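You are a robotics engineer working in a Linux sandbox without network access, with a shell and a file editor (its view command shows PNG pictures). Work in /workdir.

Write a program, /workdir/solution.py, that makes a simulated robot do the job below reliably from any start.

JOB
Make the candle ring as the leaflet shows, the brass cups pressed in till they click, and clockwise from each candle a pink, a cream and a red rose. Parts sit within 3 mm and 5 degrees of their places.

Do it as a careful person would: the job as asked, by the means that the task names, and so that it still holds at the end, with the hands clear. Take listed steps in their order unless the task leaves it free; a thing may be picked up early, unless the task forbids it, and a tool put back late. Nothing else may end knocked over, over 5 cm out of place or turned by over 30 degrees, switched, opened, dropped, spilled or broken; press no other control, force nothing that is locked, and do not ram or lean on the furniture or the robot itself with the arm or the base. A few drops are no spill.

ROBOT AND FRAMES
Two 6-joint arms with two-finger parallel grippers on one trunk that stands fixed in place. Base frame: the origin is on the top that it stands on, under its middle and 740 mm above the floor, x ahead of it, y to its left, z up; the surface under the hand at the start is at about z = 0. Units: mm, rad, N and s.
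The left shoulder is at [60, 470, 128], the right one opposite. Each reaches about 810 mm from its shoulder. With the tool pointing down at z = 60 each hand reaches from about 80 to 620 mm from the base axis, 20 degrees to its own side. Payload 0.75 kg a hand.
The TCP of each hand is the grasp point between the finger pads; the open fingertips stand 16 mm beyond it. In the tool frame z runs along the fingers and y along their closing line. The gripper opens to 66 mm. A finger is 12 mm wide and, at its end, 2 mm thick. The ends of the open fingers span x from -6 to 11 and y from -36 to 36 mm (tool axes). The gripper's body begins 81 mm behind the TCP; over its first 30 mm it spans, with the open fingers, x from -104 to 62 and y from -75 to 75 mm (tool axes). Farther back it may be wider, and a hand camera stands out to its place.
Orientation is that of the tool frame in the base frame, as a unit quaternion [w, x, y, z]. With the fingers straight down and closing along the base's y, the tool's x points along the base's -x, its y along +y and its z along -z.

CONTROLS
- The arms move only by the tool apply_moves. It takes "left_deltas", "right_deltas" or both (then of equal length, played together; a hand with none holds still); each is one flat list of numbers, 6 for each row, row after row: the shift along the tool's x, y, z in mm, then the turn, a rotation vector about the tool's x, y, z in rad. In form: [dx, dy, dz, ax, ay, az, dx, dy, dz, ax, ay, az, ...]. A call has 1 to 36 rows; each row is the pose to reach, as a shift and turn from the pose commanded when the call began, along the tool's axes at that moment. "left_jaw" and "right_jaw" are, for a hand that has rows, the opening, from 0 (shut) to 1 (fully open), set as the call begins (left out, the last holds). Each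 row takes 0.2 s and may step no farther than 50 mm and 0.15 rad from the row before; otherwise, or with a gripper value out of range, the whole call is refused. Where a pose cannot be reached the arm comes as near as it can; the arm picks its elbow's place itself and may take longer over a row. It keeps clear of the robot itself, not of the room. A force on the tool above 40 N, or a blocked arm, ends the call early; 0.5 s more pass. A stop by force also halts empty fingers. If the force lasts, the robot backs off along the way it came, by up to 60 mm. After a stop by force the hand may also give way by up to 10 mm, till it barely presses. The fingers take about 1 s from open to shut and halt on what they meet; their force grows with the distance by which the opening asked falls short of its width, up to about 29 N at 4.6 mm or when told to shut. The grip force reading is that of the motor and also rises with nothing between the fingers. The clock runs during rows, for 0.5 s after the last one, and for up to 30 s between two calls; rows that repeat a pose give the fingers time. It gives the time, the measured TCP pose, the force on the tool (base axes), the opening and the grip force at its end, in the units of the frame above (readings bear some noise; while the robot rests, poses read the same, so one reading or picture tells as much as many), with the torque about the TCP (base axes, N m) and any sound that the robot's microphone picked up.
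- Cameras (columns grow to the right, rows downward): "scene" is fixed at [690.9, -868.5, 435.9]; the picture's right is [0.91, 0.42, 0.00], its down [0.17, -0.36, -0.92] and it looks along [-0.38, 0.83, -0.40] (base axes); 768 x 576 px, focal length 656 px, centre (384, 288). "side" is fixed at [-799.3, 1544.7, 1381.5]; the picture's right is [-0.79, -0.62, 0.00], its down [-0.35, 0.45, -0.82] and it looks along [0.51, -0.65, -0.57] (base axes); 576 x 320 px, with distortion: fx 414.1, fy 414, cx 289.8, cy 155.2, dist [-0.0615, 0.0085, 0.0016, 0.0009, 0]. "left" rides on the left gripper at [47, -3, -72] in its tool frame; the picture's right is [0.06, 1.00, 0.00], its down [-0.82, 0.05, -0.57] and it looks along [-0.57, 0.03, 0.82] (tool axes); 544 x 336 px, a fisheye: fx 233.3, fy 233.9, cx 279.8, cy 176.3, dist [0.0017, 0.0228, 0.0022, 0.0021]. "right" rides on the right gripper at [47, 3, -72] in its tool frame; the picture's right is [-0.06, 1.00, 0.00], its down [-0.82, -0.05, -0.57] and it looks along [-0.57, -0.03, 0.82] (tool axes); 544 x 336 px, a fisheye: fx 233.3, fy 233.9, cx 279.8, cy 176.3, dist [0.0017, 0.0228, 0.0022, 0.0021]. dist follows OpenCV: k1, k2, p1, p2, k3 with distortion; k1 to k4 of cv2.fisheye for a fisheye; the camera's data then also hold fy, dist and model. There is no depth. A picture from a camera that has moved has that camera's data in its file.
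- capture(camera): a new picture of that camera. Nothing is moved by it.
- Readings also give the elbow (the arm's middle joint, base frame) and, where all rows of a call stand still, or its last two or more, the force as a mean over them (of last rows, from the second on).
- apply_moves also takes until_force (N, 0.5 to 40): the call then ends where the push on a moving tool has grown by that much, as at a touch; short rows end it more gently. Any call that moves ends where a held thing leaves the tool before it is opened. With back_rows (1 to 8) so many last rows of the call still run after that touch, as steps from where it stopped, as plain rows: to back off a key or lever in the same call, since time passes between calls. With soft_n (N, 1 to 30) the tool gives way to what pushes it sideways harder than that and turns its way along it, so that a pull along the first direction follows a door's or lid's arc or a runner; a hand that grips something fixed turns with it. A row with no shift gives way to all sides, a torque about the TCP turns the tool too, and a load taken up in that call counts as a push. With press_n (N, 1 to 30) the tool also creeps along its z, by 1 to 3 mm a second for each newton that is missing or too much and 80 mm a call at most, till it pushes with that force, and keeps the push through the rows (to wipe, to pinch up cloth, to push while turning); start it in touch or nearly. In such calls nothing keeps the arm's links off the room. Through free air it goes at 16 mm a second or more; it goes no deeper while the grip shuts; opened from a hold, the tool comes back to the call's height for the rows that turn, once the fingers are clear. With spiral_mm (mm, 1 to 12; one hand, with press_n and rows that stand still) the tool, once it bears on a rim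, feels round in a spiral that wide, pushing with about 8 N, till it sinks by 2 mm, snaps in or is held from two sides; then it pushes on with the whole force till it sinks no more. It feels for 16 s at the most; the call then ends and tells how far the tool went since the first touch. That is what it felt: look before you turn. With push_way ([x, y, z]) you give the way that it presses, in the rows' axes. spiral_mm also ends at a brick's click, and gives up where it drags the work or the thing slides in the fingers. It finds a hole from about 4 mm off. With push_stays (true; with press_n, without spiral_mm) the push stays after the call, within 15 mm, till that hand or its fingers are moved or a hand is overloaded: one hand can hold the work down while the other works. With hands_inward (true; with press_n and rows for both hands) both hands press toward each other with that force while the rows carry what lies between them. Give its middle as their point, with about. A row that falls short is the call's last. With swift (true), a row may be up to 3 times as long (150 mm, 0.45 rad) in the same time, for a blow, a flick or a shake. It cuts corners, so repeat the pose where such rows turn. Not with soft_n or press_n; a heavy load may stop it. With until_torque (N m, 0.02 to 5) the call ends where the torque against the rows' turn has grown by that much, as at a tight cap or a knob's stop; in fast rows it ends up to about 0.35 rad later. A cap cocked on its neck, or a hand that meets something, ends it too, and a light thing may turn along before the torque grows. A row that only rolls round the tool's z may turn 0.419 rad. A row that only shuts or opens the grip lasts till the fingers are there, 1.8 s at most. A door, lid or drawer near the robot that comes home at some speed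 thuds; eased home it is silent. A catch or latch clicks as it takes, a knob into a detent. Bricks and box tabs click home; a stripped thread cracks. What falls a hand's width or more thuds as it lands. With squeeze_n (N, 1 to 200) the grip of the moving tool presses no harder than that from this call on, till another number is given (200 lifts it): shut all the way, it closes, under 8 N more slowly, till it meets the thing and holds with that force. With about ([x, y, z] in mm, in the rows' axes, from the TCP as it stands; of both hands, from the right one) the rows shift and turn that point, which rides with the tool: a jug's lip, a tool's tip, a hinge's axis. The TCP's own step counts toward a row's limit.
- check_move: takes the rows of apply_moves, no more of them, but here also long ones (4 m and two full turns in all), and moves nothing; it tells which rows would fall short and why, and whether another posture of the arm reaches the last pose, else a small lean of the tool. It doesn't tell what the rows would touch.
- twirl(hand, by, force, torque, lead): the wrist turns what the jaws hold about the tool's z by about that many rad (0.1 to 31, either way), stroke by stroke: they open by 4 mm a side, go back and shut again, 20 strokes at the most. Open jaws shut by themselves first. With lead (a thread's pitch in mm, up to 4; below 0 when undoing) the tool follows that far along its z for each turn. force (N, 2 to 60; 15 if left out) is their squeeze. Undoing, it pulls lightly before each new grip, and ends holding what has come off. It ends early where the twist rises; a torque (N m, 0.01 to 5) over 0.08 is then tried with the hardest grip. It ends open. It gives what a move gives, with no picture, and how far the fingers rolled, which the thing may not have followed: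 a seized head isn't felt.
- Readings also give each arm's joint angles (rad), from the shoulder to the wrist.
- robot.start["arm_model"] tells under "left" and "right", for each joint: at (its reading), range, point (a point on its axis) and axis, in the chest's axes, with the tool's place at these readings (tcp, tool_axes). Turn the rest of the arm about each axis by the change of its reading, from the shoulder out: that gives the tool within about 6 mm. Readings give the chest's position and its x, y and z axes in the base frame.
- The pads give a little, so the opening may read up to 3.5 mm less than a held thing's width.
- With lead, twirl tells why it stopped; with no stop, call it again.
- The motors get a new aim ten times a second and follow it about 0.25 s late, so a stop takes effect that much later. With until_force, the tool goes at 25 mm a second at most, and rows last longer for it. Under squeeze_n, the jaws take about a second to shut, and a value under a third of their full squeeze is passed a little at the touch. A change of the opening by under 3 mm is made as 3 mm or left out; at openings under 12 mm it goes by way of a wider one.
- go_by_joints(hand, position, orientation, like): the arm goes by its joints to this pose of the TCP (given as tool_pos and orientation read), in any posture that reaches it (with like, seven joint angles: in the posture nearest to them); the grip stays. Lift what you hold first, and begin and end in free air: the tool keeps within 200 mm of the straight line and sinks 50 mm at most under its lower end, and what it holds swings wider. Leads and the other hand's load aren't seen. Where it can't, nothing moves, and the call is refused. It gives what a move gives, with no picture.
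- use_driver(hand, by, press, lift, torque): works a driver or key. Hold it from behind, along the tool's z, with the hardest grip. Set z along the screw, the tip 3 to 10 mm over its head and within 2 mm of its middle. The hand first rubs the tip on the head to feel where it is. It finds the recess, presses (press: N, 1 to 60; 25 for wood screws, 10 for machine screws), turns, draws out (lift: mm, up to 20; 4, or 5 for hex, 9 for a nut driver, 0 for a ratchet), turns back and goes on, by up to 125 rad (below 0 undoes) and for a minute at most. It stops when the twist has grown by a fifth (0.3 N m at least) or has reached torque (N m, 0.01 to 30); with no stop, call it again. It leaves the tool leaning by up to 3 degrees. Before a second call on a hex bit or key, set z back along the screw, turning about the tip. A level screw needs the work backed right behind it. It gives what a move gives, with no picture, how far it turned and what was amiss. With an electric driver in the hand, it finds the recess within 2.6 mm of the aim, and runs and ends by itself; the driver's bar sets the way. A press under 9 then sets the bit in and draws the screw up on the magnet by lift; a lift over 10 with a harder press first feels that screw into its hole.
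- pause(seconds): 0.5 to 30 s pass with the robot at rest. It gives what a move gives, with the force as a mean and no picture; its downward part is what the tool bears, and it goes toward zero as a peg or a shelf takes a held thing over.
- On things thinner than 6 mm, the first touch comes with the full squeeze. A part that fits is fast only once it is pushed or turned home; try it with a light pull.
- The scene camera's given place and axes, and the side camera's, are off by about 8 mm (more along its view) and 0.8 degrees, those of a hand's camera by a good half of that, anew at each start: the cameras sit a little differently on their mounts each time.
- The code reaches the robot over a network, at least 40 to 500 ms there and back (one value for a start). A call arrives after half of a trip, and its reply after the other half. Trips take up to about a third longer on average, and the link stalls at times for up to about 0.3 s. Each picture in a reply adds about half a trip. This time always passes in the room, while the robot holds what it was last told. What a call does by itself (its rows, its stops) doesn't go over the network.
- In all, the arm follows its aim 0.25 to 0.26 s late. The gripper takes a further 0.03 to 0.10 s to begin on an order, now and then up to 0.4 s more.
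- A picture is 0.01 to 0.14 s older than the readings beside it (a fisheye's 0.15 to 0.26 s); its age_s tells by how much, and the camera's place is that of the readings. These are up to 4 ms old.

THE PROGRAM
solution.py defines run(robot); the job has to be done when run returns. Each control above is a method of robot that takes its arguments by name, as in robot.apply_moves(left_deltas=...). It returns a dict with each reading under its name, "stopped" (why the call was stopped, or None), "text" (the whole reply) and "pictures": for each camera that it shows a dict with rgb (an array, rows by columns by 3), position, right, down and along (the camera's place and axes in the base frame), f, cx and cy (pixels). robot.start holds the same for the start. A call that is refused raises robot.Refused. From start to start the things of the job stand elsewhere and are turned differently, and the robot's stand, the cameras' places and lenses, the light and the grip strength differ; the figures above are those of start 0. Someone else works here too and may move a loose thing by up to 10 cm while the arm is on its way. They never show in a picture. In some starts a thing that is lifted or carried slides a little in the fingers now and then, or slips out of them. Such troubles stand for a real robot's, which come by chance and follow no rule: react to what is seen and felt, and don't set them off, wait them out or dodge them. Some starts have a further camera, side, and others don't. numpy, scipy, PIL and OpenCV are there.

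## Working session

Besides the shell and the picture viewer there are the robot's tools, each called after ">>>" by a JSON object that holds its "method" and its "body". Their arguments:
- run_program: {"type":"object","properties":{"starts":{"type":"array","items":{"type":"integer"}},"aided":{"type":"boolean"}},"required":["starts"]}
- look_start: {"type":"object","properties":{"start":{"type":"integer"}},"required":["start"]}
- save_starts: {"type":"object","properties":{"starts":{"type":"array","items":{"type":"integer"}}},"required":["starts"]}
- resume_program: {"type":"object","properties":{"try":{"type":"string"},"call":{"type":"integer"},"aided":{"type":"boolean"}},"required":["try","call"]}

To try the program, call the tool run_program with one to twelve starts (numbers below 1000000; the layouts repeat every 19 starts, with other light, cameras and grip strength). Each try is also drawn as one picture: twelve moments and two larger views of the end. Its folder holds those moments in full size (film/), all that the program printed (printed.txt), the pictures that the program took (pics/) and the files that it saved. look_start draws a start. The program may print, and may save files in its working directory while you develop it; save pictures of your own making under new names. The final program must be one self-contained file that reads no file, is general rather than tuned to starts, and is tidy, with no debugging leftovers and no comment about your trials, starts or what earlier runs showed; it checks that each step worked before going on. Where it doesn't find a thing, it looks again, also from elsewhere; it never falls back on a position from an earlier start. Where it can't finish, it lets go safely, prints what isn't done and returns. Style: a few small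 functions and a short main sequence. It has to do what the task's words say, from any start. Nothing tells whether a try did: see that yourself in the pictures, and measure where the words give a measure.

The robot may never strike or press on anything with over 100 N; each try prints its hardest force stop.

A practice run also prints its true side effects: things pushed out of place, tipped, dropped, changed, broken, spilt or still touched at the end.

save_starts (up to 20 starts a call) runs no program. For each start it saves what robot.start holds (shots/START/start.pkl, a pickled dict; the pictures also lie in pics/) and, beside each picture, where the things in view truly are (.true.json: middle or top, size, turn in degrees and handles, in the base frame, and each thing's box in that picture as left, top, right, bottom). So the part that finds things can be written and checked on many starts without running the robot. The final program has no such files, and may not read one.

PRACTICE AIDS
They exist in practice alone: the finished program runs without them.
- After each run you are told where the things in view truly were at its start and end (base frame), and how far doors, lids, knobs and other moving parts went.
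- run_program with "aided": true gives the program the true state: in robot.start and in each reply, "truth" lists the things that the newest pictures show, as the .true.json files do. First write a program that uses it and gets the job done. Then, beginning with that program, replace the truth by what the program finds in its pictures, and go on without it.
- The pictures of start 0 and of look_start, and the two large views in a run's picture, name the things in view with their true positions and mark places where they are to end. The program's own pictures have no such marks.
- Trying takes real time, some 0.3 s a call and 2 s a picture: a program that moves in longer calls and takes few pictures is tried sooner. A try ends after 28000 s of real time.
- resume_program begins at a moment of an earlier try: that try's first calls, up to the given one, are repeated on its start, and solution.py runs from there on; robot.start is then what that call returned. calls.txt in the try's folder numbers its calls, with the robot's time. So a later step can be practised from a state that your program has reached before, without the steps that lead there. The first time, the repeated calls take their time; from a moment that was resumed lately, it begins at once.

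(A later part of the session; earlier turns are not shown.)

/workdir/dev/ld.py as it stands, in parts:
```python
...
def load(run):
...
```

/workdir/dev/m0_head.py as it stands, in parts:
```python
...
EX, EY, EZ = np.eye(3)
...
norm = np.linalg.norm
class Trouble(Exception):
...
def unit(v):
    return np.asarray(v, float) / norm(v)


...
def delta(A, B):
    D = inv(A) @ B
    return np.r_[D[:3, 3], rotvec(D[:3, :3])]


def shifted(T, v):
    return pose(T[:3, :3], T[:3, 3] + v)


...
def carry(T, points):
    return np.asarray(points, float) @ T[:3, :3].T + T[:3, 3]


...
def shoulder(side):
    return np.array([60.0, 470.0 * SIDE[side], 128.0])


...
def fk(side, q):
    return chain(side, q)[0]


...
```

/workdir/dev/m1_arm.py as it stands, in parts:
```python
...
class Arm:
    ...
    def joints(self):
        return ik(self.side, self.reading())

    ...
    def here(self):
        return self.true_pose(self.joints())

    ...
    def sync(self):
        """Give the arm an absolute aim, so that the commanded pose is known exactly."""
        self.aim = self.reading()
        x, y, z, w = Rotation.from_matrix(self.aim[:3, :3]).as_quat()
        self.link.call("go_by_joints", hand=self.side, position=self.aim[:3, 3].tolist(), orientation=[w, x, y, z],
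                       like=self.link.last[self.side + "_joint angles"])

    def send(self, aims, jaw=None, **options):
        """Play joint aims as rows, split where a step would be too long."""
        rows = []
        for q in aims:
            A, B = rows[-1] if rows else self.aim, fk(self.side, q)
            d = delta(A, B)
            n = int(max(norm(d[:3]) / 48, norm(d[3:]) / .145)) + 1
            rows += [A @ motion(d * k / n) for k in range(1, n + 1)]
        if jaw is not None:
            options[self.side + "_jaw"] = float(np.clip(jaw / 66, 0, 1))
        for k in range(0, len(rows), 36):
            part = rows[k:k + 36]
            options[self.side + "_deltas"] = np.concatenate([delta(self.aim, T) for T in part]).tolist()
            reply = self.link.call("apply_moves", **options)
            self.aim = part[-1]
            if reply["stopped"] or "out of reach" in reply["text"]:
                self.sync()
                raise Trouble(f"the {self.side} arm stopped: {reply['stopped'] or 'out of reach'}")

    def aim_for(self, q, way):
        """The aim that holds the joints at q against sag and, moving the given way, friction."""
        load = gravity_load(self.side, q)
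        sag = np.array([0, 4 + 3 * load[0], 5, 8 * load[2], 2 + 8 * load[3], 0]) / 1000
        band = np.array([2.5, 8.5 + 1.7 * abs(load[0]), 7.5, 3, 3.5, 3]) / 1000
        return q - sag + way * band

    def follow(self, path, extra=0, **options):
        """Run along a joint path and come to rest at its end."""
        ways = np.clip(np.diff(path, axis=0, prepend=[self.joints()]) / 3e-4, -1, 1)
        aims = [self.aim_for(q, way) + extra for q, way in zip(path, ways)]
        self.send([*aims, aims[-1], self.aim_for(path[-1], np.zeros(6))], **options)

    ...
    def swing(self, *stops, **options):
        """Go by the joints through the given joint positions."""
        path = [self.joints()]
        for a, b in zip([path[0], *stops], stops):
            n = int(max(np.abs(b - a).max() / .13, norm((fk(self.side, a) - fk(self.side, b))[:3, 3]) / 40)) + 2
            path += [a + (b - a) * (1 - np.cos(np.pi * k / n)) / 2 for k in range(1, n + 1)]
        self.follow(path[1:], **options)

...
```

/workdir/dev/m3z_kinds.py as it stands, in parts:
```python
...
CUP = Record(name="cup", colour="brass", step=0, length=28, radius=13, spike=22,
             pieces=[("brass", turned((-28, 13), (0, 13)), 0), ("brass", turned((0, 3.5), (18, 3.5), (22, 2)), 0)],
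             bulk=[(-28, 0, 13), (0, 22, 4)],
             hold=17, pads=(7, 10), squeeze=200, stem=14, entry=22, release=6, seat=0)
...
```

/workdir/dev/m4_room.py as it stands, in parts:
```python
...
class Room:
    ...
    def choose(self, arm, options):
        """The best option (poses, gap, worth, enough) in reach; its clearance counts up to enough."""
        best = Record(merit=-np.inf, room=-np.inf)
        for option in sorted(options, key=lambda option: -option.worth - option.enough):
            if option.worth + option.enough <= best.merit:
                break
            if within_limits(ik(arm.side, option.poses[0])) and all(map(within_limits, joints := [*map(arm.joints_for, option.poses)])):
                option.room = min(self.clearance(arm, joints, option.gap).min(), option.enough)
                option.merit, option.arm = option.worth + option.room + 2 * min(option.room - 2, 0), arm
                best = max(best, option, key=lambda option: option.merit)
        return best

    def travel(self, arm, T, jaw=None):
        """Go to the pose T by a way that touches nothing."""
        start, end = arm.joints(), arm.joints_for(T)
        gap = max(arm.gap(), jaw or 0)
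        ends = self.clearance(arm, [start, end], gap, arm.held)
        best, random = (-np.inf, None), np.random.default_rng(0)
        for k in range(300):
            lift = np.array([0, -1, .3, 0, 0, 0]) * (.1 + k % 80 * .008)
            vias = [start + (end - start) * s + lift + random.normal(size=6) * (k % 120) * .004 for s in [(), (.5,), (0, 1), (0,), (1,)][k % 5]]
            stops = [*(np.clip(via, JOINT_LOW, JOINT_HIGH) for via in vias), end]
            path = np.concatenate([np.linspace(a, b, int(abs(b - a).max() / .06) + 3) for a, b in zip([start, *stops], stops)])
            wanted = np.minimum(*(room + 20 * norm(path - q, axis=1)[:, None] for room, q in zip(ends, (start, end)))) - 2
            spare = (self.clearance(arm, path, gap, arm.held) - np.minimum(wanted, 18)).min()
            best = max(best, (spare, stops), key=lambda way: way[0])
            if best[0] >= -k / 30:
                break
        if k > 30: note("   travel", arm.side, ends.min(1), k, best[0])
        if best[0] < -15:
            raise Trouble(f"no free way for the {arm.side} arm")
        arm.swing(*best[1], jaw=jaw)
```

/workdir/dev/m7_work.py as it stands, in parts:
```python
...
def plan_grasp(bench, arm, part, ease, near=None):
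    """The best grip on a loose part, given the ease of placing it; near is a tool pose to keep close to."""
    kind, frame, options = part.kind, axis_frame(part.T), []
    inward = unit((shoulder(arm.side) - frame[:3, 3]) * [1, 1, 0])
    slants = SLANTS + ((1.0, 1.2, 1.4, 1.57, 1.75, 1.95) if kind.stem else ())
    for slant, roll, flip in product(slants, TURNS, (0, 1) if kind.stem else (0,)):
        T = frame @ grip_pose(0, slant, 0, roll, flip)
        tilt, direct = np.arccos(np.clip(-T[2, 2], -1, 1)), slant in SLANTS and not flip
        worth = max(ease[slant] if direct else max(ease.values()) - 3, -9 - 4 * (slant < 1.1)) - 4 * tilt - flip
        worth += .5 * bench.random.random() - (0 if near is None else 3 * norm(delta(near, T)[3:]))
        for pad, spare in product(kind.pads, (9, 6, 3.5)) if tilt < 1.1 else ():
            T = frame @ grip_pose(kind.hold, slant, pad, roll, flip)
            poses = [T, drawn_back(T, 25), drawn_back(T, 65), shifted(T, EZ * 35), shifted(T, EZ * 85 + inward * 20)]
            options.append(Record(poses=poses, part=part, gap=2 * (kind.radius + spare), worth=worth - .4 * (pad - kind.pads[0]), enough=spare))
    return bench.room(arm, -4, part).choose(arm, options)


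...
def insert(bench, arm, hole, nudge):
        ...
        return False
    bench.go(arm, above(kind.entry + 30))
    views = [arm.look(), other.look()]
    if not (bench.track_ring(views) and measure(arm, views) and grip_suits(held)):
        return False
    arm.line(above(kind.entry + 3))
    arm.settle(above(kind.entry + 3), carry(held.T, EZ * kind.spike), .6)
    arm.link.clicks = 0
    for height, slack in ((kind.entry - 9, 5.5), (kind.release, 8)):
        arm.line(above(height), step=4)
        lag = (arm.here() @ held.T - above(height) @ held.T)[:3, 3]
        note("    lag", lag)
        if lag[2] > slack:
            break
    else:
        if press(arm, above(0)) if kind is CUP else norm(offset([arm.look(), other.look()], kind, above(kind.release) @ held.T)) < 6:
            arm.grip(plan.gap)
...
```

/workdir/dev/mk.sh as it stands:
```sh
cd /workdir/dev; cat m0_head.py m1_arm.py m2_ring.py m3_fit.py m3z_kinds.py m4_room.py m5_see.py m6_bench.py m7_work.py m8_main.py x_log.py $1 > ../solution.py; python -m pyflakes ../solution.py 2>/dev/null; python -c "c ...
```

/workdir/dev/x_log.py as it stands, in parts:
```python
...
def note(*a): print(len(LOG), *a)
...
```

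View /workdir/start0/pics/000_scene.png

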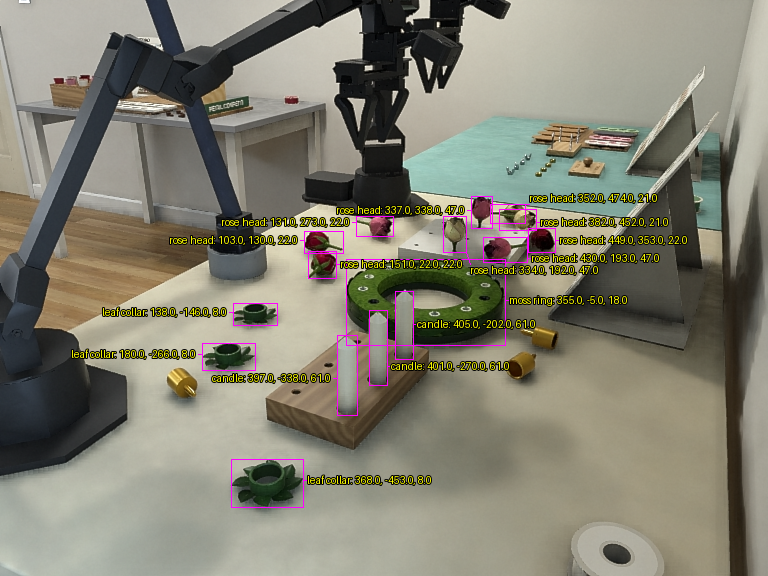

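```bash
cd /workdir; grep -v "plate\|loose" runs/016_start0/printed.txt | head -80; cat dev/t4.py
```

```text
85 calibration 20 0.156616829251402
85    ring 2 [ 7  8  9 10 11  6  7  8  9  1  2  3  4  5] [ 0.01 -0.01 -0.  ] miss [0.3  0.33 0.11 0.54 0.31 0.17 0.15 0.16 0.26 0.84 0.37 0.31 0.05 0.18]
85 == cup 0 t=171 [357.42  -5.63  -0.  ]
85   ease [-3.  -1.5  0.  -2. ] [-3.  -1.5  0.  -2. ]
90   pick right [ 541.17 -137.38   13.05] room 8.1 gap 44 agree [0.84 0.78] change [ 0.62  0.03 -0.54  0.01 -0.01 -0.  ]
93     at [ 0.94 -0.97 -1.88 -0.    0.   -0.  ] room 8.3 gap 44
95     gap 25.9
101     measure [0.72 0.65] change [0.01 0.57 0.05 0.   0.   0.  ] held [17.57  0.64 12.38] 1.39
107     hand_over left 6.9
111     regrip [0.36] [ 1.19 -0.27 -0.29 -0.01 -0.01  0.  ]
114     hand_over right 25.9
120     measure [0.57 0.68] change [-0.5  -0.24 -0.21  0.01  0.02  0.  ] held [11.99  0.42 20.49] 0.60
122    ring 2 [ 0  1  2  3  4  5  6 10 11] [-0.16  0.19 -0.05] miss [0.33 0.06 0.44 0.07 0.1  0.18 0.16 0.35 0.23]
125    ring 2 [ 0  8  9 10 11  0  1  2  3  4  5  6 10 11] [-0.01  0.18 -0.01] miss [0.11 0.54 0.37 0.36 0.38 0.22 0.35 0.4  0.2  0.06 0.22 0.25 0.22 0.36]
125     measure [0.58 0.6 ] change [-0.16  0.13  0.31 -0.02 -0.    0.02] held [12.04  0.55 20.84] 0.62
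131    settle [-1.   -0.03 -0.35  0.08  0.36  0.4 ]
133     lag [0.48 0.14 2.46]
134     lag [1.1  1.93 7.67]
135     press 8 [-1.31  0.36 -5.67  0.   -0.01 -0.  ] [3.2, 4.5, 14.4] 0
136 SOUND ['heard: snap']
136     press 13 [-0.19  0.25  0.33  0.   -0.   -0.  ] [5.4, 7.3, 17.2] 1
137     press 18 [-0.05  0.31  0.73 -0.   -0.    0.  ] [7.3, 7.0, 22.0] 1
142    ring 2 [ 0  1 10 11  0  1  2  3  4  5  6 10 11] [1.04 0.51 0.49] miss [0.21 0.55 0.5  0.33 1.37 0.37 0.34 0.27 0.28 0.12 0.08 0.47 0.34]
142     offset [0.46 0.45] [-0.81 -0.14 -0.03] [0.01 0.03]
142 == cup 4 t=316 [358.29  -4.76   0.  ]
142   ease [-3.  -1.5  0.  -2. ] [-3.  -1.5  0.  -2. ]
149   pick right [ 180.85 -354.67   13.67] room 8.0 gap 44 agree [0.85 0.74] change [-1.21  0.49 -0.56 -0.   -0.02 -0.  ]
153 SOUND ["right hand out of reach, approached as far as the arm can: row 2 (row 2: the arm would meet the robot's body; short by 4.0 mm and 0.0 rad)"]
Trouble: the right arm stopped: out of reach
243    ring 2 [ 7  8  9 10 11  7  8  9  1  2  3  4  5  6] [-0.05 -0.2   0.15] miss [0.38 0.22 0.27 0.89 1.01 0.58 0.47 0.19 0.24 0.36 0.48 0.4  0.43 0.22]
243 == cup 4 t=533 [358.24  -4.96   0.  ]
243   ease [-3.  -1.5  0.  -2. ] [-3.  -1.5  0.  -2. ]
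248   pick right [ 180.7  -354.75   13.25] room 9.0 gap 44 agree [0.8  0.75] change [-0.95  0.21 -0.23 -0.01 -0.03 -0.01]
252 SOUND ["right hand out of reach, approached as far as the arm can: row 3 (row 3: the arm would meet the robot's body; short by 6.0 mm and 0.0 rad)"]
Trouble: the right arm stopped: out of reach
342    ring 2 [ 7  8  9 11  7  8  1  2  3  4  5  6  7  8] [ 0.09 -0.03 -0.03] miss [0.06 0.04 0.05 0.34 0.25 0.36 0.36 0.27 0.39 0.43 0.4  0.07 0.16 0.14]
342 == cup 4 t=760 [358.33  -4.99   0.  ]
342   ease [-3.  -1.5  0.  -2. ] [-3.  -1.5  0.  -2. ]
346   pick right [ 180.95 -354.49   13.74] room 9.0 gap 44 agree [0.81 0.79] change [-0.09  0.54 -0.27  0.   -0.02 -0.01]
349 SOUND ["right hand out of reach, approached as far as the arm can: row 1 (row 1: the arm would meet the robot's body; short by 4.0 mm and 0.0 rad)"]
Trouble: the right arm stopped: out of reach
438    ring 2 [ 7  8  9 10  6  7  8  9  1  2  3  4  5  6] [-0.01 -0.04  0.01] miss [0.23 0.12 0.36 1.15 0.62 0.41 0.51 0.28 0.42 0.66 0.4  0.34 0.64 0.39]
438 == cup 4 t=974 [358.31  -5.03   0.  ]
438   ease [-3.  -1.5  0.  -2. ] [-3.  -1.5  0.  -2. ]
443   pick right [ 180.84 -354.69   13.4 ] room 9.0 gap 44 agree [0.85 0.74] change [-0.79  0.3  -0.25 -0.01 -0.04 -0.01]
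446 SOUND ["right hand out of reach, approached as far as the arm can: row 2 (row 2: the arm would meet the robot's body; short by 12.0 mm and 0.0 rad)"]
Trouble: the right arm stopped: out of reach
447 end t=1020 1 [358.31  -5.03   0.  ]
from ld import *
import re
O=pickle.load(open('/workdir/runs/017_start0/probe.pkl','rb'))
R=[]
for side,T,t in O:
    if 'every row' in t: short=0
    elif "body" in t and 'row 3 (row 3' in t: short=float(re.search(r'short by ([\d.]+)',t).group(1))
    else: continue
    R.append((T,short))
print(len(O),len(R),sum(s>0 for T,s in R))
sh=shoulder('right')
rows=[]
for T,s in R:
    X=drawn_back(T,s); q=ik('right',X); d=X[:3,3]-sh; az=np.arctan2(d[1],d[0]); u=heading(np.array(az))
    rows.append([s,norm(d[:2]),X[2,3],az,X[:3,2]@u,X[:3,2]@np.cross(EZ,u),X[:3,0]@u,X[:3,1]@u,*q[1:5]])
rows=np.array(rows); bad=rows[rows[:,0]>0]; bad=bad[np.argsort(-bad[:,1])]
print('short r z az  lean_out lean_side x_out y_out q2 q3 q4 q5'); print(bad[::3])
B=hand_balls(66)
good=np.array([T for T,s in R if s==0]); edge=np.array([drawn_back(T,s) for T,s in R if 0<s<63]); refused=np.array([T for T,s in R if s>0])
def pts(Ts,P): return np.einsum('nij,kj->nki',Ts[:,:3,:3],P)+Ts[:,None,:3,3]-sh
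def dist(Ts,x):
    a,zr,rr,xd,zd,rd,xf,rf,H=x
    P=pts(Ts,np.array([[2,a,zr],[2,-a,zr],[xd,0,zd],[xf,0,-82]]))
    d=np.hypot(np.hypot(P[...,0],P[...,1]),np.maximum(P[...,2]-H,0))-[rr,rr,rd,rf]
    return d.min(1)
x0=np.array([70,-84,100,-100,-112,90,52,90,10.])
f=lambda x:np.r_[dist(edge,x),3*np.minimum(dist(good,x),0),3*np.maximum(dist(refused,x),0),(x-x0)*.05]
r=least_squares(f,x0,loss='soft_l1'); print(r.x); print(np.sort(dist(edge,r.x))); print(np.sort(dist(good,r.x))[:20]); print(np.sort(dist(refused,r.x))[-20:])
for H in (130,150,170,200,250):
    def d(Ts):
        P=pts(Ts,B[:,:3]); a=np.hypot(P[...,0],P[...,1])-70; u=P[...,2]+128-H
        return (np.where((a>0)&(u>0),np.hypot(a,u),np.maximum(a,u))-B[:,3]).min(1)
    print(H,np.percentile(d(edge),[0,10,50,90,100]),np.percentile(d(good),[0,2,10]),np.sort(d(refused))[-6:])
print('short r z az  lean_out lean_side x_out y_out q2 q3 q4 q5')
g=rows[(rows[:,0]==0)&(rows[:,1]<156)]; print(g[np.argsort(g[:,1])][:22])
import itertools
def dist2(Ts,x):
    P=pts(Ts,np.array([[x[0],x[1],x[2]],[x[0],-x[1],x[2]],[x[4],0,x[5]],[x[7],0,x[8]]]))+[0,0,128]
    return (np.hypot(np.hypot(P[...,0],P[...,1]),P[...,2]-x[10])-[x[3],x[3],x[6],x[9]]).min(1)
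best=None
rng=np.random.default_rng(0)
for k in range(40):
    x0=np.array([0,45,-45,150,-80,-120,130,0,-110,170,40.])+rng.normal(size=11)*20
    f=lambda x:np.r_[dist2(edge,x),3*np.minimum(dist2(good,x),0),3*np.maximum(dist2(refused,x),0),(x-x0)*.02]
    r=least_squares(f,x0,loss='soft_l1')
    if best is None or r.cost<best.cost: best=r
print(best.x,np.percentile(dist2(edge,best.x),[0,5,25,50,75,95,100]))
az=np.arctan2(*(edge[:,:2,3]-sh[:2]).T[::-1]); o=np.argsort(az); print(np.c_[az,dist2(edge,best.x)][o].T.round(1))
```

```bash
cd /workdir/dev; python - <<'E'
import pickle,re,collections
O=pickle.load(open('/workdir/runs/017_start0/probe.pkl','rb'))
c=collections.Counter(re.sub(r'[\d.]+ (mm|rad)','N',t)[:330] for _,_,t in O)
for t,n in c.most_common(12): print(n,repr(t))
E
cat x_col.py; grep -n "restore" -A14 x_phys.py | head -40; head -5 ../runs/016_start0/calls.txt; ls ../runs/016_start0
```

```text
329 'every row is in reach'
61 "right hand would fall short: row 2, 3 (row 2: the arm would meet the robot's body; short by N and N; no clear posture reaches the last pose from here)"
42 'right hand would fall short: row 2, 3 (row 2: joint 6 at its end (1 is at the shoulder); short by N and N; another posture of the arm reaches the last pose)'
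16 "right hand would fall short: row 3 (row 3: the arm would meet the robot's body; short by N and N; no clear posture reaches the last pose from here)"
1 "right hand would fall short: row 3 (row 3: the arm would meet the robot's body; short by N and N; no clear posture reaches the last pose from here; it does with the tool turned by [-0.244, -0.052, -0.052] rad about the base axes)"
1 "right hand would fall short: row 3 (row 3: the arm would meet the robot's body; short by N and N; no clear posture reaches the last pose from here; it does with the tool turned by [-0.052, 0.262, 0.017] rad about the base axes)"
1 'right hand would fall short: row 2, 3 (row 2: joint 6 at its end (1 is at the shoulder); short by N and N; no clear posture reaches the last pose from here; it does with the tool turned by [-0.209, -0.105, 0.122] rad about the base axes)'
1 "right hand would fall short: row 2, 3 (row 2: the arm would meet the robot's body; short by N and N; no clear posture reaches the last pose from here; it does with the tool turned by [-0.227, -0.122, 0.07] rad about the base axes)"
1 'right hand would fall short: row 2, 3 (row 2: joint 6 at its end (1 is at the shoulder); short by N and N; no clear posture reaches the last pose from here; it does with the tool turned by [-0.419, 0.262, -0.175] rad about the base axes)'
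1 "right hand would fall short: row 2, 3 (row 2: the arm would meet the robot's body; short by N and N; no clear posture reaches the last pose from here; it does with the tool turned by [-0.419, -0.314, -0.035] rad about the base axes)"
1 "right hand would fall short: row 3 (row 3: the arm would meet the robot's body; short by N and N; no clear posture reaches the last pose from here; it does with the tool turned by [-0.157, 0.209, 0.017] rad about the base axes)"
1 "right hand would fall short: row 2, 3 (row 2: the arm would meet the robot's body; short by N and N; no clear posture reaches the last pose from here; it does with the tool turned by [-0.489, 0.14, 0.122] rad about the base axes)"
def draw(v, T, pieces, half=70, scale=3, mid=0):
    c = v.pixels(T[:3, 3] + T[:3, 2] * mid).round().astype(int)
    im = cv2.getRectSubPix(v.rgb, (2 * half + 1, 2 * half + 1), (float(c[0]), float(c[1]))); im = cv2.resize(im, None, fx=scale, fy=scale, interpolation=cv2.INTER_CUBIC)
    for _, P, _ in pieces:
        X, N = outline(v.T[:3, 3], carry(T, P))
        for u in (v.pixels(X) - c + half + .5) * scale - .5:
            cv2.circle(im, tuple((u * 8).round().astype(int)), 6, (0, 255, 255), -1, cv2.LINE_AA, 3)
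    return im
def note(*a): print(*a)
18:def restore(robot, run):
19-    D = pickle.load(open('/workdir/runs/%s/log.pkl' % run, 'rb'))
20-    link = Link(robot); link.last = D['start']
21-    arms = Arm(link, 'left'), Arm(link, 'right'); link.last = robot.start
22-    for a in arms:
23-        a.error = D['arms'][a.side]['error']; a.sync()
24-    arms[0].other, arms[1].other = arms[::-1]
25-    return D, link, *arms
26-ROOM = [solid(spot(0, 0), -50, 0, 3000), solid(spot(0, 0), 0, 300, 50), solid(spot(357, -5), 0, 36, 26, hollow=94), solid(spot(401, -270), 0, 116, 10, (4, 68)),
27-        solid(spot(335, 265), 0, 90, 0, (100, 100)), solid(spot(60, 470), 0, 170, 70), solid(spot(60, -470), 0, 170, 70),
28-        solid(pose(rot(EY * .55), [540, 190, 0]), 0, 350, 0, (3, 215))]
29-def go(a, T, jaw=None): return travel(a, T, ROOM, jaw)
30-def home(a): go(a, tool([300, 400 * SIDE[a.side], 250]))
31-SP = np.array([10, 10, 10, .3, .3, .01])
32-def info(a, what=''):
1 0.9 s go_by_joints
2 2.0 s go_by_joints
3 6.0 s apply_moves
4 12.7 s apply_moves
5 13.1 s capture
calls.txt
film
film.png
log.pkl
pics
printed.txt
solution.py
```

```bash
cd /workdir/dev; python - <<'E'
import re
def sub(f,a,b,n=1):
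    s=open(f).read(); assert s.count(a)>=1,(f,a); open(f,'w').write(s.replace(a,b) if n==0 else s.replace(a,b,n))
sub('m1_arm.py','''                self.sync()
                raise Trouble(f"the {self.side} arm stopped: {reply['stopped'] or 'out of reach'}")
''','''                self.sync()
            if reply["stopped"]:
                raise Trouble(f"the {self.side} arm stopped: {reply['stopped']}")

    def allows(self, joints):
        """Whether the robot, which keeps well away from its own body, lets the arm go to the first of these joint angles."""
        T = fk(self.side, joints[0])
        inward = min((np.array([shoulder(self.side), [0, 0, 0]]) - T[:3, 3]) * [1, 1, 0], key=norm)
        if norm(inward) > 220 or T[2, 3] > 150:
            return True
        path = [fk(self.side, q) for q in [*np.linspace(self.joints(), joints[-1], 6), joints[0]]] + [shifted(T, 4 * unit(inward))]
        text = self.link.robot.check_move(**{self.side + "_deltas": np.concatenate([delta(self.aim, X) for X in path]).tolist()})["text"]
        note("   check", T[:3, 3], text[:120])
        return f"{len(path)} (" not in text
''')
sub('m4_room.py','''                best = max(best, option, key=lambda option: option.merit)
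''','''                if option.merit > best.merit and (option.room < -6 or arm.allows(joints)):
                    best = option
''')
sub('m4_room.py','''        arm.swing(*best[1], jaw=jaw)
''','''        arm.swing(*best[1], jaw=jaw)
        if norm(delta(T, arm.here())[:3]) > 30:
            raise Trouble(f"the {arm.side} arm fell short")
''')
sub('m7_work.py','''        worth += .5 * bench.random.random() - (0 if near is None else 3 * norm(delta(near, T)[3:]))
''','''        worth += .5 * bench.random.random() - (0 if near is None else 3 * norm(delta(near, T)[3:]))
        worth -= .3 * max(160 - norm(carry(T, [[0, 37, -41], [0, -37, -41]]) - shoulder(arm.side) + EZ * 88, axis=1).min(), 0)
''')
sub('m7_work.py','((kind.entry - 9, 5.5), (kind.release, 8))','((kind.entry - 9, 5.5), (kind.release, 12 if kind is CUP else 8))')
E
sh mk.sh
```

```text
(no output)
```

>>> {"method": "run_program", "body": {"starts": [0,1]}}

```text
start 0: the program ran to its end; ended at 1644 s after 886 calls; force stops 0; side effects: ring leaves is still touched; picture: runs/018_start0/film.png
truly, at the start (base frame, mm): moss ring middle [355.0, -5.0, 18.0], turned -90.0 degrees; leaf collar middle [138.0, -146.0, 8.0], turned -147.0 degrees; candle middle [405.0, -202.0, 61.0], turned -93.0 degrees; leaf collar middle [180.0, -266.0, 8.0], turned 177.0 degrees; candle middle [401.0, -270.0, 61.0], turned -93.0 degrees; leaf collar middle [368.0, -453.0, 8.0], turned 136.0 degrees; candle middle [397.0, -338.0, 61.0], turned -93.0 degrees; rose head middle [151.0, 22.0, 22.0], turned -173.0 degrees; rose head middle [382.0, 452.0, 21.0], turned 74.0 degrees; rose head middle [430.0, 193.0, 47.0], turned -39.0 degrees; rose head middle [103.0, 130.0, 22.0], turned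 -104.0 degrees; rose head middle [352.0, 474.0, 21.0], turned -66.0 degrees; rose head middle [337.0, 338.0, 47.0], turned -95.0 degrees; rose head middle [449.0, 353.0, 22.0], turned 35.0 degrees; rose head middle [334.0, 192.0, 47.0], turned 47.0 degrees; rose head middle [131.0, 273.0, 22.0], turned 78.0 degrees
truly, at the end (base frame, mm): moss ring middle [357.0, -3.0, 18.0], turned -90.0 degrees; leaf collar middle [452.0, -2.0, 44.0], turned -106.0 degrees; candle middle [405.0, -202.0, 61.0], turned -93.0 degrees; leaf collar middle [112.0, -76.0, 8.0], turned -135.0 degrees; candle middle [401.0, -270.0, 61.0], turned -93.0 degrees; leaf collar middle [222.0, -29.0, 203.0], turned 19.0 degrees; candle middle [397.0, -338.0, 61.0], turned -93.0 degrees; rose head middle [151.0, 22.0, 22.0], turned -173.0 degrees; rose head middle [382.0, 452.0, 21.0], turned 74.0 degrees; rose head middle [430.0, 193.0, 47.0], turned -39.0 degrees; rose head middle [103.0, 130.0, 22.0], turned -104.0 degrees; rose head middle [352.0, 474.0, 21.0], turned -66.0 degrees; rose head middle [337.0, 338.0, 47.0], turned -95.0 degrees; rose head middle [449.0, 353.0, 22.0], turned 35.0 degrees; rose head middle [334.0, 192.0, 47.0], turned 47.0 degrees; rose head middle [131.0, 273.0, 22.0], turned 78.0 degrees
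te 0.48804826
686 loose red rose [152.  43.  24.] 1.50; pink rose [154. 269.  21.] 1.49; pink rose [421. 176.  48.] 1.45; red rose [ 84. 134.  17.] 1.42; red rose [463. 337.  19.] 1.41; collar [ 214. -124.    9.] 1.36; collar [114. -76.   7.] 1.31; cream rose [375. 483.  17.] 1.28; pink rose [342. 338.  65.] 1.11; candle [ 406. -203.   61.] 1.02; cream rose [405. 447.  22.] 1.00; candle [ 402. -271.   61.] 0.96; cream rose [336. 191.  67.] 0.91; candle [ 398. -338.   61.] 0.89;
686 == collar 4 t=1527 [358.86  -3.7    0.  ]
686   ease [-3.  -1.5  0.  -2. ] [-3.  -1.5  0.  -2. ]
686    check [119.7 -68.4  23.4] every row is in reach
686    check [122.83 -70.1   25.78] every row is in reach
686    check [123.83 -70.79  26.18] every row is in reach
686    check [108.47 -76.96  24.52] every row is in reach
686    check [116.32 -77.05  24.15] every row is in reach
686    check [117.3  -74.19  23.81] every row is in reach
686    check [117.29 -75.24  23.88] every row is in reach
690   pick right [ 214.18 -123.53    9.3 ] room 9.0 gap 51 agree [0.52 0.45] change [ 0.11 -0.36  1.23  0.03  0.03 -0.  ]
695     at [ 0.87  0.01 -0.67 -0.01 -0.    0.  ] room 9.0 gap 51
697     gap 33.5
701    ring 2 [ 0  1  2  3  4  5  6  8  9 10 11] [ 0.33 -0.2  -0.38] miss [1.79 0.86 0.76 0.86 1.36 0.87 0.38 1.06 0.39 0.36 0.25]
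704    ring 2 [1 2 3 4 5 6 7 0 1 2 3 4 5 6] [-0.04  0.3   0.04] miss [1.14 0.54 0.15 0.55 0.07 0.34 0.76 1.97 0.87 1.   1.64 0.7  1.01 0.7 ]
704     measure [0.29 0.56] change [-2.34  0.32 -0.57  0.01 -0.06  0.03] held [10.88  0.08 20.62] 0.60
710    settle [-0.58 -1.11 -0.84 -0.39  0.2   0.04]
712     lag [1.34 1.61 6.91]
714    travel left [-14.05  38.89] 62 -2.0354716761354075
717     measure [0.2  0.44] change [-1.66 -0.14 -0.61 -0.06 -0.22 -0.07] held [11.76  0.57 19.16] 0.66
721     measure [0.17 0.39] change [-1.97  0.09 -0.92 -0.05 -0.23 -0.04] held [11.85  0.41 18.7 ] 0.66
725     measure [0.18 0.43] change [-1.79  0.01 -0.78 -0.05 -0.22 -0.01] held [11.79  0.45 18.93] 0.66
729     measure [0.16 0.44] change [-1.68 -0.02 -0.68 -0.06 -0.21 -0.01] held [11.76  0.46 19.08] 0.66
733     measure [0.2  0.43] change [-2.13  0.01 -0.85 -0.05 -0.22 -0.02] held [12.    0.52 18.67] 0.66
737     measure [0.17 0.41] change [-1.86  0.23 -0.83 -0.06 -0.22 -0.02] held [11.85  0.25 18.82] 0.66
741     measure [0.14 0.42] change [-1.61 -0.24 -0.52 -0.06 -0.21 -0.06] held [11.76  0.66 19.27] 0.66
Trouble: a collar would not go in
741 end t=1643 4 [359.14  -3.6   -0.  ]

start 1: the program ran to its end; ended at 1487 s after 831 calls; force stops 0; side effects: ring leaves is still touched; picture: runs/018_start1/film.png
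truly, at the start (base frame, mm): moss ring middle [379.0, -2.0, 18.0], turned -91.0 degrees; leaf collar middle [261.0, -195.0, 8.0], turned -94.0 degrees; candle middle [417.0, -207.0, 61.0], turned -87.0 degrees; leaf collar middle [159.0, -277.0, 8.0], turned -11.0 degrees; candle middle [421.0, -275.0, 61.0], turned -87.0 degrees; leaf collar middle [447.0, -441.0, 8.0], turned -153.0 degrees; candle middle [424.0, -343.0, 61.0], turned -87.0 degrees; rose head middle [139.0, -79.0, 22.0], turned 59.0 degrees; rose head middle [224.0, 288.0, 27.0], turned -61.0 degrees; rose head middle [333.0, 191.0, 47.0], turned 151.0 degrees; rose head middle [195.0, 62.0, 22.0], turned 69.0 degrees; rose head middle [231.0, 455.0, 22.0], turned -128.0 degrees; rose head middle [96.0, 318.0, 22.0], turned -67.0 degrees; rose head middle [410.0, 340.0, 47.0], turned -24.0 degrees; rose head middle [417.0, 447.0, 22.0], turned -124.0 degrees; rose head middle [480.0, 304.0, 22.0], turned 2.0 degrees
truly, at the end (base frame, mm): moss ring middle [379.0, -3.0, 18.0], turned -91.0 degrees; leaf collar middle [261.0, -195.0, 8.0], turned -94.0 degrees; candle middle [417.0, -207.0, 61.0], turned -87.0 degrees; leaf collar middle [141.0, 4.0, 8.0], turned 140.0 degrees; candle middle [421.0, -275.0, 61.0], turned -87.0 degrees; leaf collar middle [222.0, -30.0, 205.0], turned 30.0 degrees; candle middle [424.0, -343.0, 61.0], turned -87.0 degrees; rose head middle [139.0, -79.0, 22.0], turned 59.0 degrees; rose head middle [224.0, 288.0, 27.0], turned -61.0 degrees; rose head middle [333.0, 191.0, 47.0], turned 151.0 degrees; rose head middle [195.0, 62.0, 22.0], turned 69.0 degrees; rose head middle [231.0, 455.0, 22.0], turned -128.0 degrees; rose head middle [96.0, 318.0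, 22.0], turned -67.0 degrees; rose head middle [410.0, 340.0, 47.0], turned -24.0 degrees; rose head middle [417.0, 447.0, 22.0], turned -124.0 degrees; rose head middle [480.0, 304.0, 22.0], turned 2.0 degrees
36 2.31 0.37 0.27 0.88 0.44 0.53 0.42 1.22 0.56]
726 plate white 0.7723896
726 plate wood 0.4988703
726 plate white 0.4956764
726 loose red rose [158. -90.  22.] 1.52; pink rose [484. 281.  23.] 1.48; red rose [216.  53.  21.] 1.46; pink rose [ 78. 310.  20.] 1.38; cream rose [406. 455.  21.] 1.35; collar [ 449. -444.   10.] 1.31; collar [ 262. -197.    9.] 1.25; collar [143.   2.   7.] 1.21; pink rose [334. 187.  65.] 1.14; red rose [415. 339.  66.] 1.13; cream rose [221. 465.  19.] 1.08; cream rose [207. 276.  19.] 1.05; candle [ 417. -209.   61.] 0.92; candle [ 426. -345.   61.] 0.85; candle [ 421. -278.   61.] 0.82;
726 == collar 0 t=1405 [381.3   -5.68  -0.02]
726   ease [-3.  -1.5  0.  -2. ] [-3.  -1.5  0.  -2. ]
726    check [139.76   7.27  20.92] every row is in reach
726    check [146.19   6.32  19.26] every row is in reach
726    check [142.28   8.13  19.77] every row is in reach
726    check [139.16   6.47  21.62] every row is in reach
726    check [147.1   -3.9   24.66] every row is in reach
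726    check [148.18  -0.05  28.88] every row is in reach
726    check [146.68   0.42  28.77] every row is in reach
730   pick right [ 449.24 -443.94    9.75] room 9.0 gap 51 agree [0.61 0.38] change [-0.75 -0.42  4.22  0.02  0.02  0.03]
733     at [ 0.28  0.62 -0.13  0.    0.    0.  ] room 6.7 gap 51
735     gap 33.0
739    ring 2 [ 0  1  2  3  4  5 10 11] [-0.15  0.13  0.14] miss [1.92 0.18 0.45 0.1  0.29 0.24 0.67 0.31]
742    ring 2 [ 9 10 11  0  1  2  3  4  5 10 11] [-1.22 -1.39  1.18] miss [2.4  2.71 3.89 0.79 1.36 0.43 1.31 2.31 2.21 2.98 1.69]
742    ring 3 [ 9 10 11  0  1  2  3  4  5 10 11] [0.74 0.54 1.22] miss [2.31 2.64 3.83 0.78 1.37 0.47 1.38 2.17 2.32 3.07 1.76]
746     measure [0.17 0.28] change [-1.52 -4.74  0.18  0.14 -0.02  0.01] held [ 5.69 -1.67 24.82] 0.60
750     measure [0.14 0.29] change [ 1.04 -1.52 -2.24  0.1  -0.04  0.03] held [ 7.73 -1.75 20.5 ] 0.60
754     measure [0.15 0.28] change [ 1.17 -1.37 -2.3   0.09 -0.04 -0.  ] held [ 7.86 -1.76 20.34] 0.60
758     measure [0.12 0.29] change [ 0.68 -1.33 -1.93  0.1  -0.04  0.02] held [ 7.84 -1.35 20.8 ] 0.60
762     measure [0.13 0.31] change [ 1.   -0.86 -2.13  0.1  -0.03  0.01] held [ 8.2  -1.32 20.31] 0.60
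766     measure [0.13 0.3 ] change [ 1.53 -1.28 -2.31  0.09 -0.04  0.01] held [ 8.09 -2.   20.18] 0.60
770     measure [0.16 0.29] change [ 1.38 -1.62 -2.11  0.1  -0.03  0.02] held [ 7.9  -2.08 20.54] 0.60
Trouble: a collar would not go in
770 end t=1487 3 [381.15  -5.54  -0.02]
```

```bash
cd /workdir; grep -v "plate\|loose\|check \|ease" runs/018_start0/printed.txt | cut -c1-170 | sed -n 20,150p
```

```text
136     press 13 [-0.06  0.38  0.22 -0.   -0.01  0.  ] [4.2, 5.5, 17.1] 1
137     press 18 [-0.07  0.37  0.42 -0.   -0.01  0.  ] [6.4, 8.1, 24.6] 1
142    ring 2 [ 0  1 10 11  0  1  2  3  4  5  6 10 11] [0.88 0.23 0.6 ] miss [0.3  0.34 0.74 0.16 1.57 0.63 0.55 0.33 0.21 0.29 0.17 0.25 0.45]
142     offset [0.47 0.46] [-0.61 -0.05 -0.11] [0.   0.04]
142 == cup 4 t=319 [357.98  -5.21   0.  ]
147   pick right [553.87 -49.27  12.84] room 5.1 gap 38 agree [0.77 0.76] change [-0.38  0.68 -0.25 -0.02 -0.07  0.01]
151     at [-0.76  0.39 -0.71 -0.01 -0.   -0.  ] room 5.7 gap 38
153     gap 25.9
159     measure [0.61 0.74] change [ 1.22  0.49  0.8   0.03  0.07 -0.01] held [20.5   0.85  6.38] 1.75
160    travel left [20.67 12.8 ] 61 0.5905018196812648
165     hand_over left 7.0
169     regrip [0.35] [ 0.63  0.04 -0.   -0.   -0.01  0.  ]
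172     hand_over right 25.7
178     measure [0.56 0.71] change [-0.32  0.42 -0.61  0.01  0.    0.  ] held [10.2   0.77 21.16] 0.60
180    ring 2 [1 2 3 4 5 6 7] [-0.12  0.01  0.36] miss [0.84 0.5  0.34 0.32 0.12 0.26 0.42]
183    ring 2 [1 2 3 4 5 6 1 2 3 4 5 6 7] [-0.04  0.19 -0.16] miss [1.63 0.41 0.13 0.21 0.44 0.59 0.98 0.61 0.43 0.32 0.48 0.43 0.6 ]
183     measure [0.55 0.61] change [-0.5  -0.07  0.29 -0.01 -0.02  0.01] held [ 9.95  0.69 21.69] 0.60
189    settle [-1.17 -0.41 -0.36 -0.18  0.48  0.01]
191     lag [0.18 0.17 2.  ]
192     lag [0.07 1.57 2.22]
193     press 8 [-1.45 -0.04 -5.26  0.01 -0.02  0.  ] [-0.9, -1.1, 16.8] 0
194 SOUND ['heard: snap']
194     press 13 [-0.55 -0.07 -0.26  0.   -0.01  0.  ] [3.6, 5.6, 15.2] 1
195     press 18 [-0.14 -0.12  0.45 -0.   -0.    0.01] [1.4, 5.6, 17.3] 1
200    ring 2 [1 2 3 5 1 2 3 4 5 6 7] [0.56 0.85 0.41] miss [1.62 0.47 0.03 0.25 0.6  0.75 0.54 0.56 0.43 0.18 0.26]
200     offset [0.43 0.47] [-0.44  0.04 -0.08] [-0.01  0.02]
200 == cup 8 t=440 [358.37  -4.16   0.01]
205   pick right [ 180.62 -354.93   13.67] room 9.0 gap 44 agree [0.84 0.7 ] change [ 0.93  0.4   0.32 -0.    0.04  0.02]
211     at [ 0.46 -0.24  0.16 -0.   -0.   -0.  ] room 5.8 gap 38
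213     gap 25.7
220     measure [0.53 0.77] change [-0.61  0.93 -0.45  0.   -0.04 -0.  ] held [17.52  0.77  4.49] 1.95
221    travel left [32.21  5.93] 71 2.0
225     hand_over left 6.8
229     regrip [0.35] [ 1.52 -0.55 -0.83 -0.01 -0.01 -0.  ]
233     hand_over right 25.7
239     measure [0.56 0.71] change [-0.2   0.49 -0.85  0.01 -0.    0.03] held [11.    0.82 22.64] 0.59
241    ring 2 [ 5  6  7  8  9 10] [ 0.15  0.05 -0.47] miss [0.35 0.42 0.04 0.35 0.7  0.51]
244    ring 2 [ 0  8  9 10 11  5  6  7  8  9 10] [-0.1  -0.   -0.33] miss [0.11 0.16 0.68 0.18 0.71 0.8  0.66 0.38 0.36 0.54 0.78]
244     measure [0.55 0.58] change [ 0.06  0.06  0.2  -0.01 -0.   -0.  ] held [11.16  0.88 22.77] 0.59
248     lag [0.02 0.71 2.31]
249     lag [-0.09  0.73  6.64]
250     press 8 [-0.5   0.74 -6.23 -0.   -0.01  0.  ] [2.4, 4.4, 16.0] 0
251     press 13 [-0.26  0.76 -5.34 -0.   -0.01 -0.  ] [0.5, 0.4, 18.4] 0
252 SOUND ['heard: snap']
252     press 18 [ 1.03  0.72 -0.32 -0.   -0.   -0.  ] [2.2, 5.9, 18.6] 1
253     press 23 [ 0.97  0.78  0.08  0.   -0.   -0.  ] [3.7, 9.2, 24.8] 1
258    ring 2 [ 0  1  7  8  9 10 11  5  6  7  8  9 10] [-0.35 -0.04 -0.33] miss [0.87 0.29 0.15 0.42 0.23 0.66 1.36 1.16 1.24 0.43 1.58 1.01 0.72]
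258     offset [0.45 0.48] [-0.02 -0.16 -0.42] [ 0.01 -0.01]
258 == collar 0 t=573 [358.08  -4.16  -0.  ]
263   pick right [ 140.55 -146.58    8.85] room 9.0 gap 51 agree [0.63 0.47] change [ 0.9  -0.26  0.54  0.01  0.1   0.01]
266     at [ 0.94 -0.45 -1.15 -0.    0.   -0.  ] room 9.0 gap 51
268     gap 33.9
272    ring 2 [ 0  1  2  3  4 10 11] [ 1.17  0.43 -0.1 ] miss [0.98 0.68 0.48 0.57 0.81 0.13 0.17]
275    ring 2 [ 0  7  8  9 10  0  1  2  3  4 10 11] [-0.64  0.01  0.49] miss [0.94 0.75 1.05 0.43 0.33 0.78 1.44 1.12 0.48 0.56 0.99 1.15]
275     measure [0.37 0.47] change [-2.03 -0.2  -0.55 -0.   -0.08 -0.  ] held [10.62  0.82 21.5 ] 0.60
280     lag [-0.83 -0.25 -1.28]
281     lag [ 0.57 -0.7  -0.55]
283     offset [0.29 0.39] [ 0.65  0.51 -1.34] [-0.01  0.05]
287    ring 2 [ 0  1 11  0  1  2  3  4 10 11] [ 0.45  0.1  -0.48] miss [1.35 0.37 0.38 0.83 0.86 0.62 0.64 0.98 0.22 0.38]
287     offset [0.39 0.39] [-0.36 -0.5   0.26] [-0.    0.04]
287 == collar 4 t=660 [359.05  -3.62  -0.  ]
292   pick right [ 181.78 -267.      9.09] room 9.0 gap 51 agree [0.59 0.43] change [ 0.19 -0.21  0.05  0.03  0.04 -0.  ]
295     at [-0.83 -0.25 -0.02  0.   -0.   -0.  ] room 9.0 gap 51
297     gap 33.7
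301    ring 2 [ 0  1  2  3  4  5  6  8  9 10 11] [-0.04 -0.38  0.18] miss [2.14 0.97 0.57 0.46 1.11 0.53 0.33 0.79 0.28 0.35 0.29]
304    ring 2 [1 2 3 4 5 6 7 0 1 2 3 4 5 6] [0.01 0.31 0.07] miss [0.93 0.38 0.19 0.22 0.11 0.33 0.78 1.71 1.08 0.88 1.17 0.78 0.83 0.6 ]
304     measure [0.31 0.55] change [-0.33  0.38 -0.34 -0.06 -0.02 -0.03] held [11.24  0.1  21.19] 0.60
308     lag [0.74 1.71 3.25]
309     lag [ 2.96  4.27 15.3 ]
311    travel left [-15.7   39.22] 50 -1.6477194197324545
314     measure [0.27 0.38] change [-1.4   2.89 -1.25 -0.27 -0.2  -0.  ] held [12.95 -0.43 18.25] 0.67
Trouble: a collar would not go in
322   put down [114.11 -75.69   9.48]
404    ring 2 [ 7  8  9 10 11  0  3  4  5  6  7  8 10 11] [-0.15  0.11  0.34] miss [0.37 1.55 0.19 0.25 0.97 1.52 0.85 0.75 0.41 0.29 0.22 1.79 0.52 1.73]
404 == collar 4 t=924 [358.88  -3.58   0.  ]
408   pick right [ 369.61 -453.22    8.53] room 9.0 gap 51 agree [0.58 0.45] change [-0.62 -0.87  2.2   0.05 -0.03  0.01]
413     at [ 0.23 -0.71 -1.55  0.01 -0.01 -0.  ] room 7.7 gap 51
415     gap 33.4
419    ring 2 [ 0  1  2  3  4  5 10 11] [-0.71  0.49 -0.28] miss [1.47 0.31 0.77 0.44 3.12 1.72 0.44 0.33]
419    travel right [4.99 0.  ] 37 2.0
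423    ring 2 [ 2  3  4  5  6  7  0  1  2  3  4  5 10 11] [ 0.54 -0.28  0.08] miss [0.53 0.35 0.23 0.68 0.15 0.22 1.52 0.37 1.08 0.17 2.26 1.52 0.38 0.29]
423     measure [0.17 0.14] change [ 8.31  3.29  1.24 -0.2   0.34 -0.01] held [17.72 -2.38 19.22] 0.61
427     measure [0.18 0.34] change [ 6.33  0.73 -0.27 -0.02  0.44 -0.03] held [14.28 -3.21 19.78] 0.61
431     measure [0.19 0.45] change [-0.53  0.11 -2.14 -0.06  0.02  0.04] held [ 8.44  0.48 21.53] 0.61
435     measure [0.21 0.46] change [-0.02 -0.38 -2.08 -0.07  0.01  0.06] held [ 8.55 -0.21 21.53] 0.61
439     measure [0.19 0.44] change [ 0.1   0.42 -2.37 -0.06  0.02  0.04] held [ 8.87  0.34 20.95] 0.61
443     measure [0.21 0.46] change [-1.55 -0.01 -2.02 -0.06  0.01  0.01] held [ 7.77  1.01 22.12] 0.61
447     measure [0.21 0.47] change [ 0.13 -0.2  -2.29 -0.07  0.01  0.01] held [ 8.62 -0.17 21.22] 0.61
451     measure [0.21 0.44] change [-0.8  -0.14 -2.13 -0.06  0.03  0.03] held [ 8.14  0.45 21.74] 0.61
Trouble: a collar would not go in
458   put down [ 215.2  -123.73   11.29]
542    ring 2 [ 7  8  9 10  6  7  8  9  2  3  4  5  6  7] [ 0.2  -0.11  0.11] miss [0.62 1.81 0.22 0.15 0.3  0.42 1.27 0.29 0.69 0.72 0.74 0.19 0.25 0.14]
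542 == collar 4 t=1222 [358.91  -3.49   0.  ]
546   pick left [ 213.75 -123.36    8.63] room 9.0 gap 51 agree [0.63 0.48] change [-0.23 -0.13  0.95 -0.04  0.01 -0.  ]
550     at [-0.11  1.12  0.55 -0.   -0.   -0.  ] room 9.0 gap 51
552     gap 34.1
556    ring 2 [2 3 4 5] [-0.05  0.22 -0.01] miss [0.22 0.67 0.71 0.29]
559    ring 2 [0 1 2 2 3 4 5 6] [-0.44  0.12  0.03] miss [1.24 0.15 0.44 0.48 1.15 0.57 0.64 0.86]
559     measure [0.41 0.33] change [ 1.53 -1.59  0.32  0.01 -0.07 -0.01] held [ 9.84  0.08 21.78] 0.45
565     lag [ 0.12 -1.71  4.64]
566     lag [ 0.81 -4.23 17.01]
571     measure [0.16 0.28] change [1.48 0.86 0.28 0.06 0.14 0.01] held [10.32  1.74 21.98] 0.41
575     measure [0.16 0.26] change [ 0.44  0.03  1.1   0.08  0.11 -0.01] held [10.53  0.37 22.7 ] 0.41
579     measure [0.18 0.25] change [ 0.16  0.18  0.8   0.07  0.08 -0.01] held [10.14  0.28 22.53] 0.41
583     measure [0.17 0.3 ] change [1.22 0.2  0.46 0.05 0.15 0.01] held [10.66  1.09 21.99] 0.41
587     measure [0.18 0.28] change [ 1.17  0.4   0.43  0.04  0.14 -0.  ] held [10.48  1.19 22.04] 0.41
591     measure [0.16 0.26] change [ 0.59 -0.02  0.97  0.05  0.11  0.01] held [10.61  0.45 22.53] 0.41
595     measure [0.2  0.29] change [  8.98 -11.76  -7.57   0.49   0.66  -0.01] held [20.34 -0.73  8.92] 0.41
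Trouble: a collar would not go in
602   put down [ 214.22 -124.34   12.11]
686    ring 2 [ 7  8  9 10 11  6  7  8  0  2  3  4  5  6] [ 0.43 -0.55  0.16] miss [0.47 1.73 0.42 0.06 0.24 0.44 0.49 1.61 2.41 0.56 0.44 1.08 0.52 0.36]
686 == collar 4 t=1527 [358.86  -3.7    0.  ]
690   pick right [ 214.18 -123.53    9.3 ] room 9.0 gap 51 agree [0.52 0.45] change [ 0.11 -0.36  1.23  0.03  0.03 -0.  ]
695     at [ 0.87  0.01 -0.67 -0.01 -0.    0.  ] room 9.0 gap 51
697     gap 33.5
701    ring 2 [ 0  1  2  3  4  5  6  8  9 10 11] [ 0.33 -0.2  -0.38] miss [1.79 0.86 0.76 0.86 1.36 0.87 0.38 1.06 0.39 0.36 0.25]
704    ring 2 [1 2 3 4 5 6 7 0 1 2 3 4 5 6] [-0.04  0.3   0.04] miss [1.14 0.54 0.15 0.55 0.07 0.34 0.76 1.97 0.87 1.   1.64 0.7  1.01 0.7 ]
704     measure [0.29 0.56] change [-2.34  0.32 -0.57  0.01 -0.06  0.03] held [10.88  0.08 20.62] 0.60
710    settle [-0.58 -1.11 -0.84 -0.39  0.2   0.04]
712     lag [1.34 1.61 6.91]
714    travel left [-14.05  38.89] 62 -2.0354716761354075
717     measure [0.2  0.44] change [-1.66 -0.14 -0.61 -0.06 -0.22 -0.07] held [11.76  0.57 19.16] 0.66
721     measure [0.17 0.39] change [-1.97  0.09 -0.92 -0.05 -0.23 -0.04] held [11.85  0.41 18.7 ] 0.66
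725     measure [0.18 0.43] change [-1.79  0.01 -0.78 -0.05 -0.22 -0.01] held [11.79  0.45 18.93] 0.66
729     measure [0.16 0.44] change [-1.68 -0.02 -0.68 -0.06 -0.21 -0.01] held [11.76  0.46 19.08] 0.66
733     measure [0.2  0.43] change [-2.13  0.01 -0.85 -0.05 -0.22 -0.02] held [12.    0.52 18.67] 0.66
737     measure [0.17 0.41] change [-1.86  0.23 -0.83 -0.06 -0.22 -0.02] held [11.85  0.25 18.82] 0.66
741     measure [0.14 0.42] change [-1.61 -0.24 -0.52 -0.06 -0.21 -0.06] held [11.76  0.66 19.27] 0.66
Trouble: a collar would not go in
741 end t=1643 4 [359.14  -3.6   -0.  ]
```

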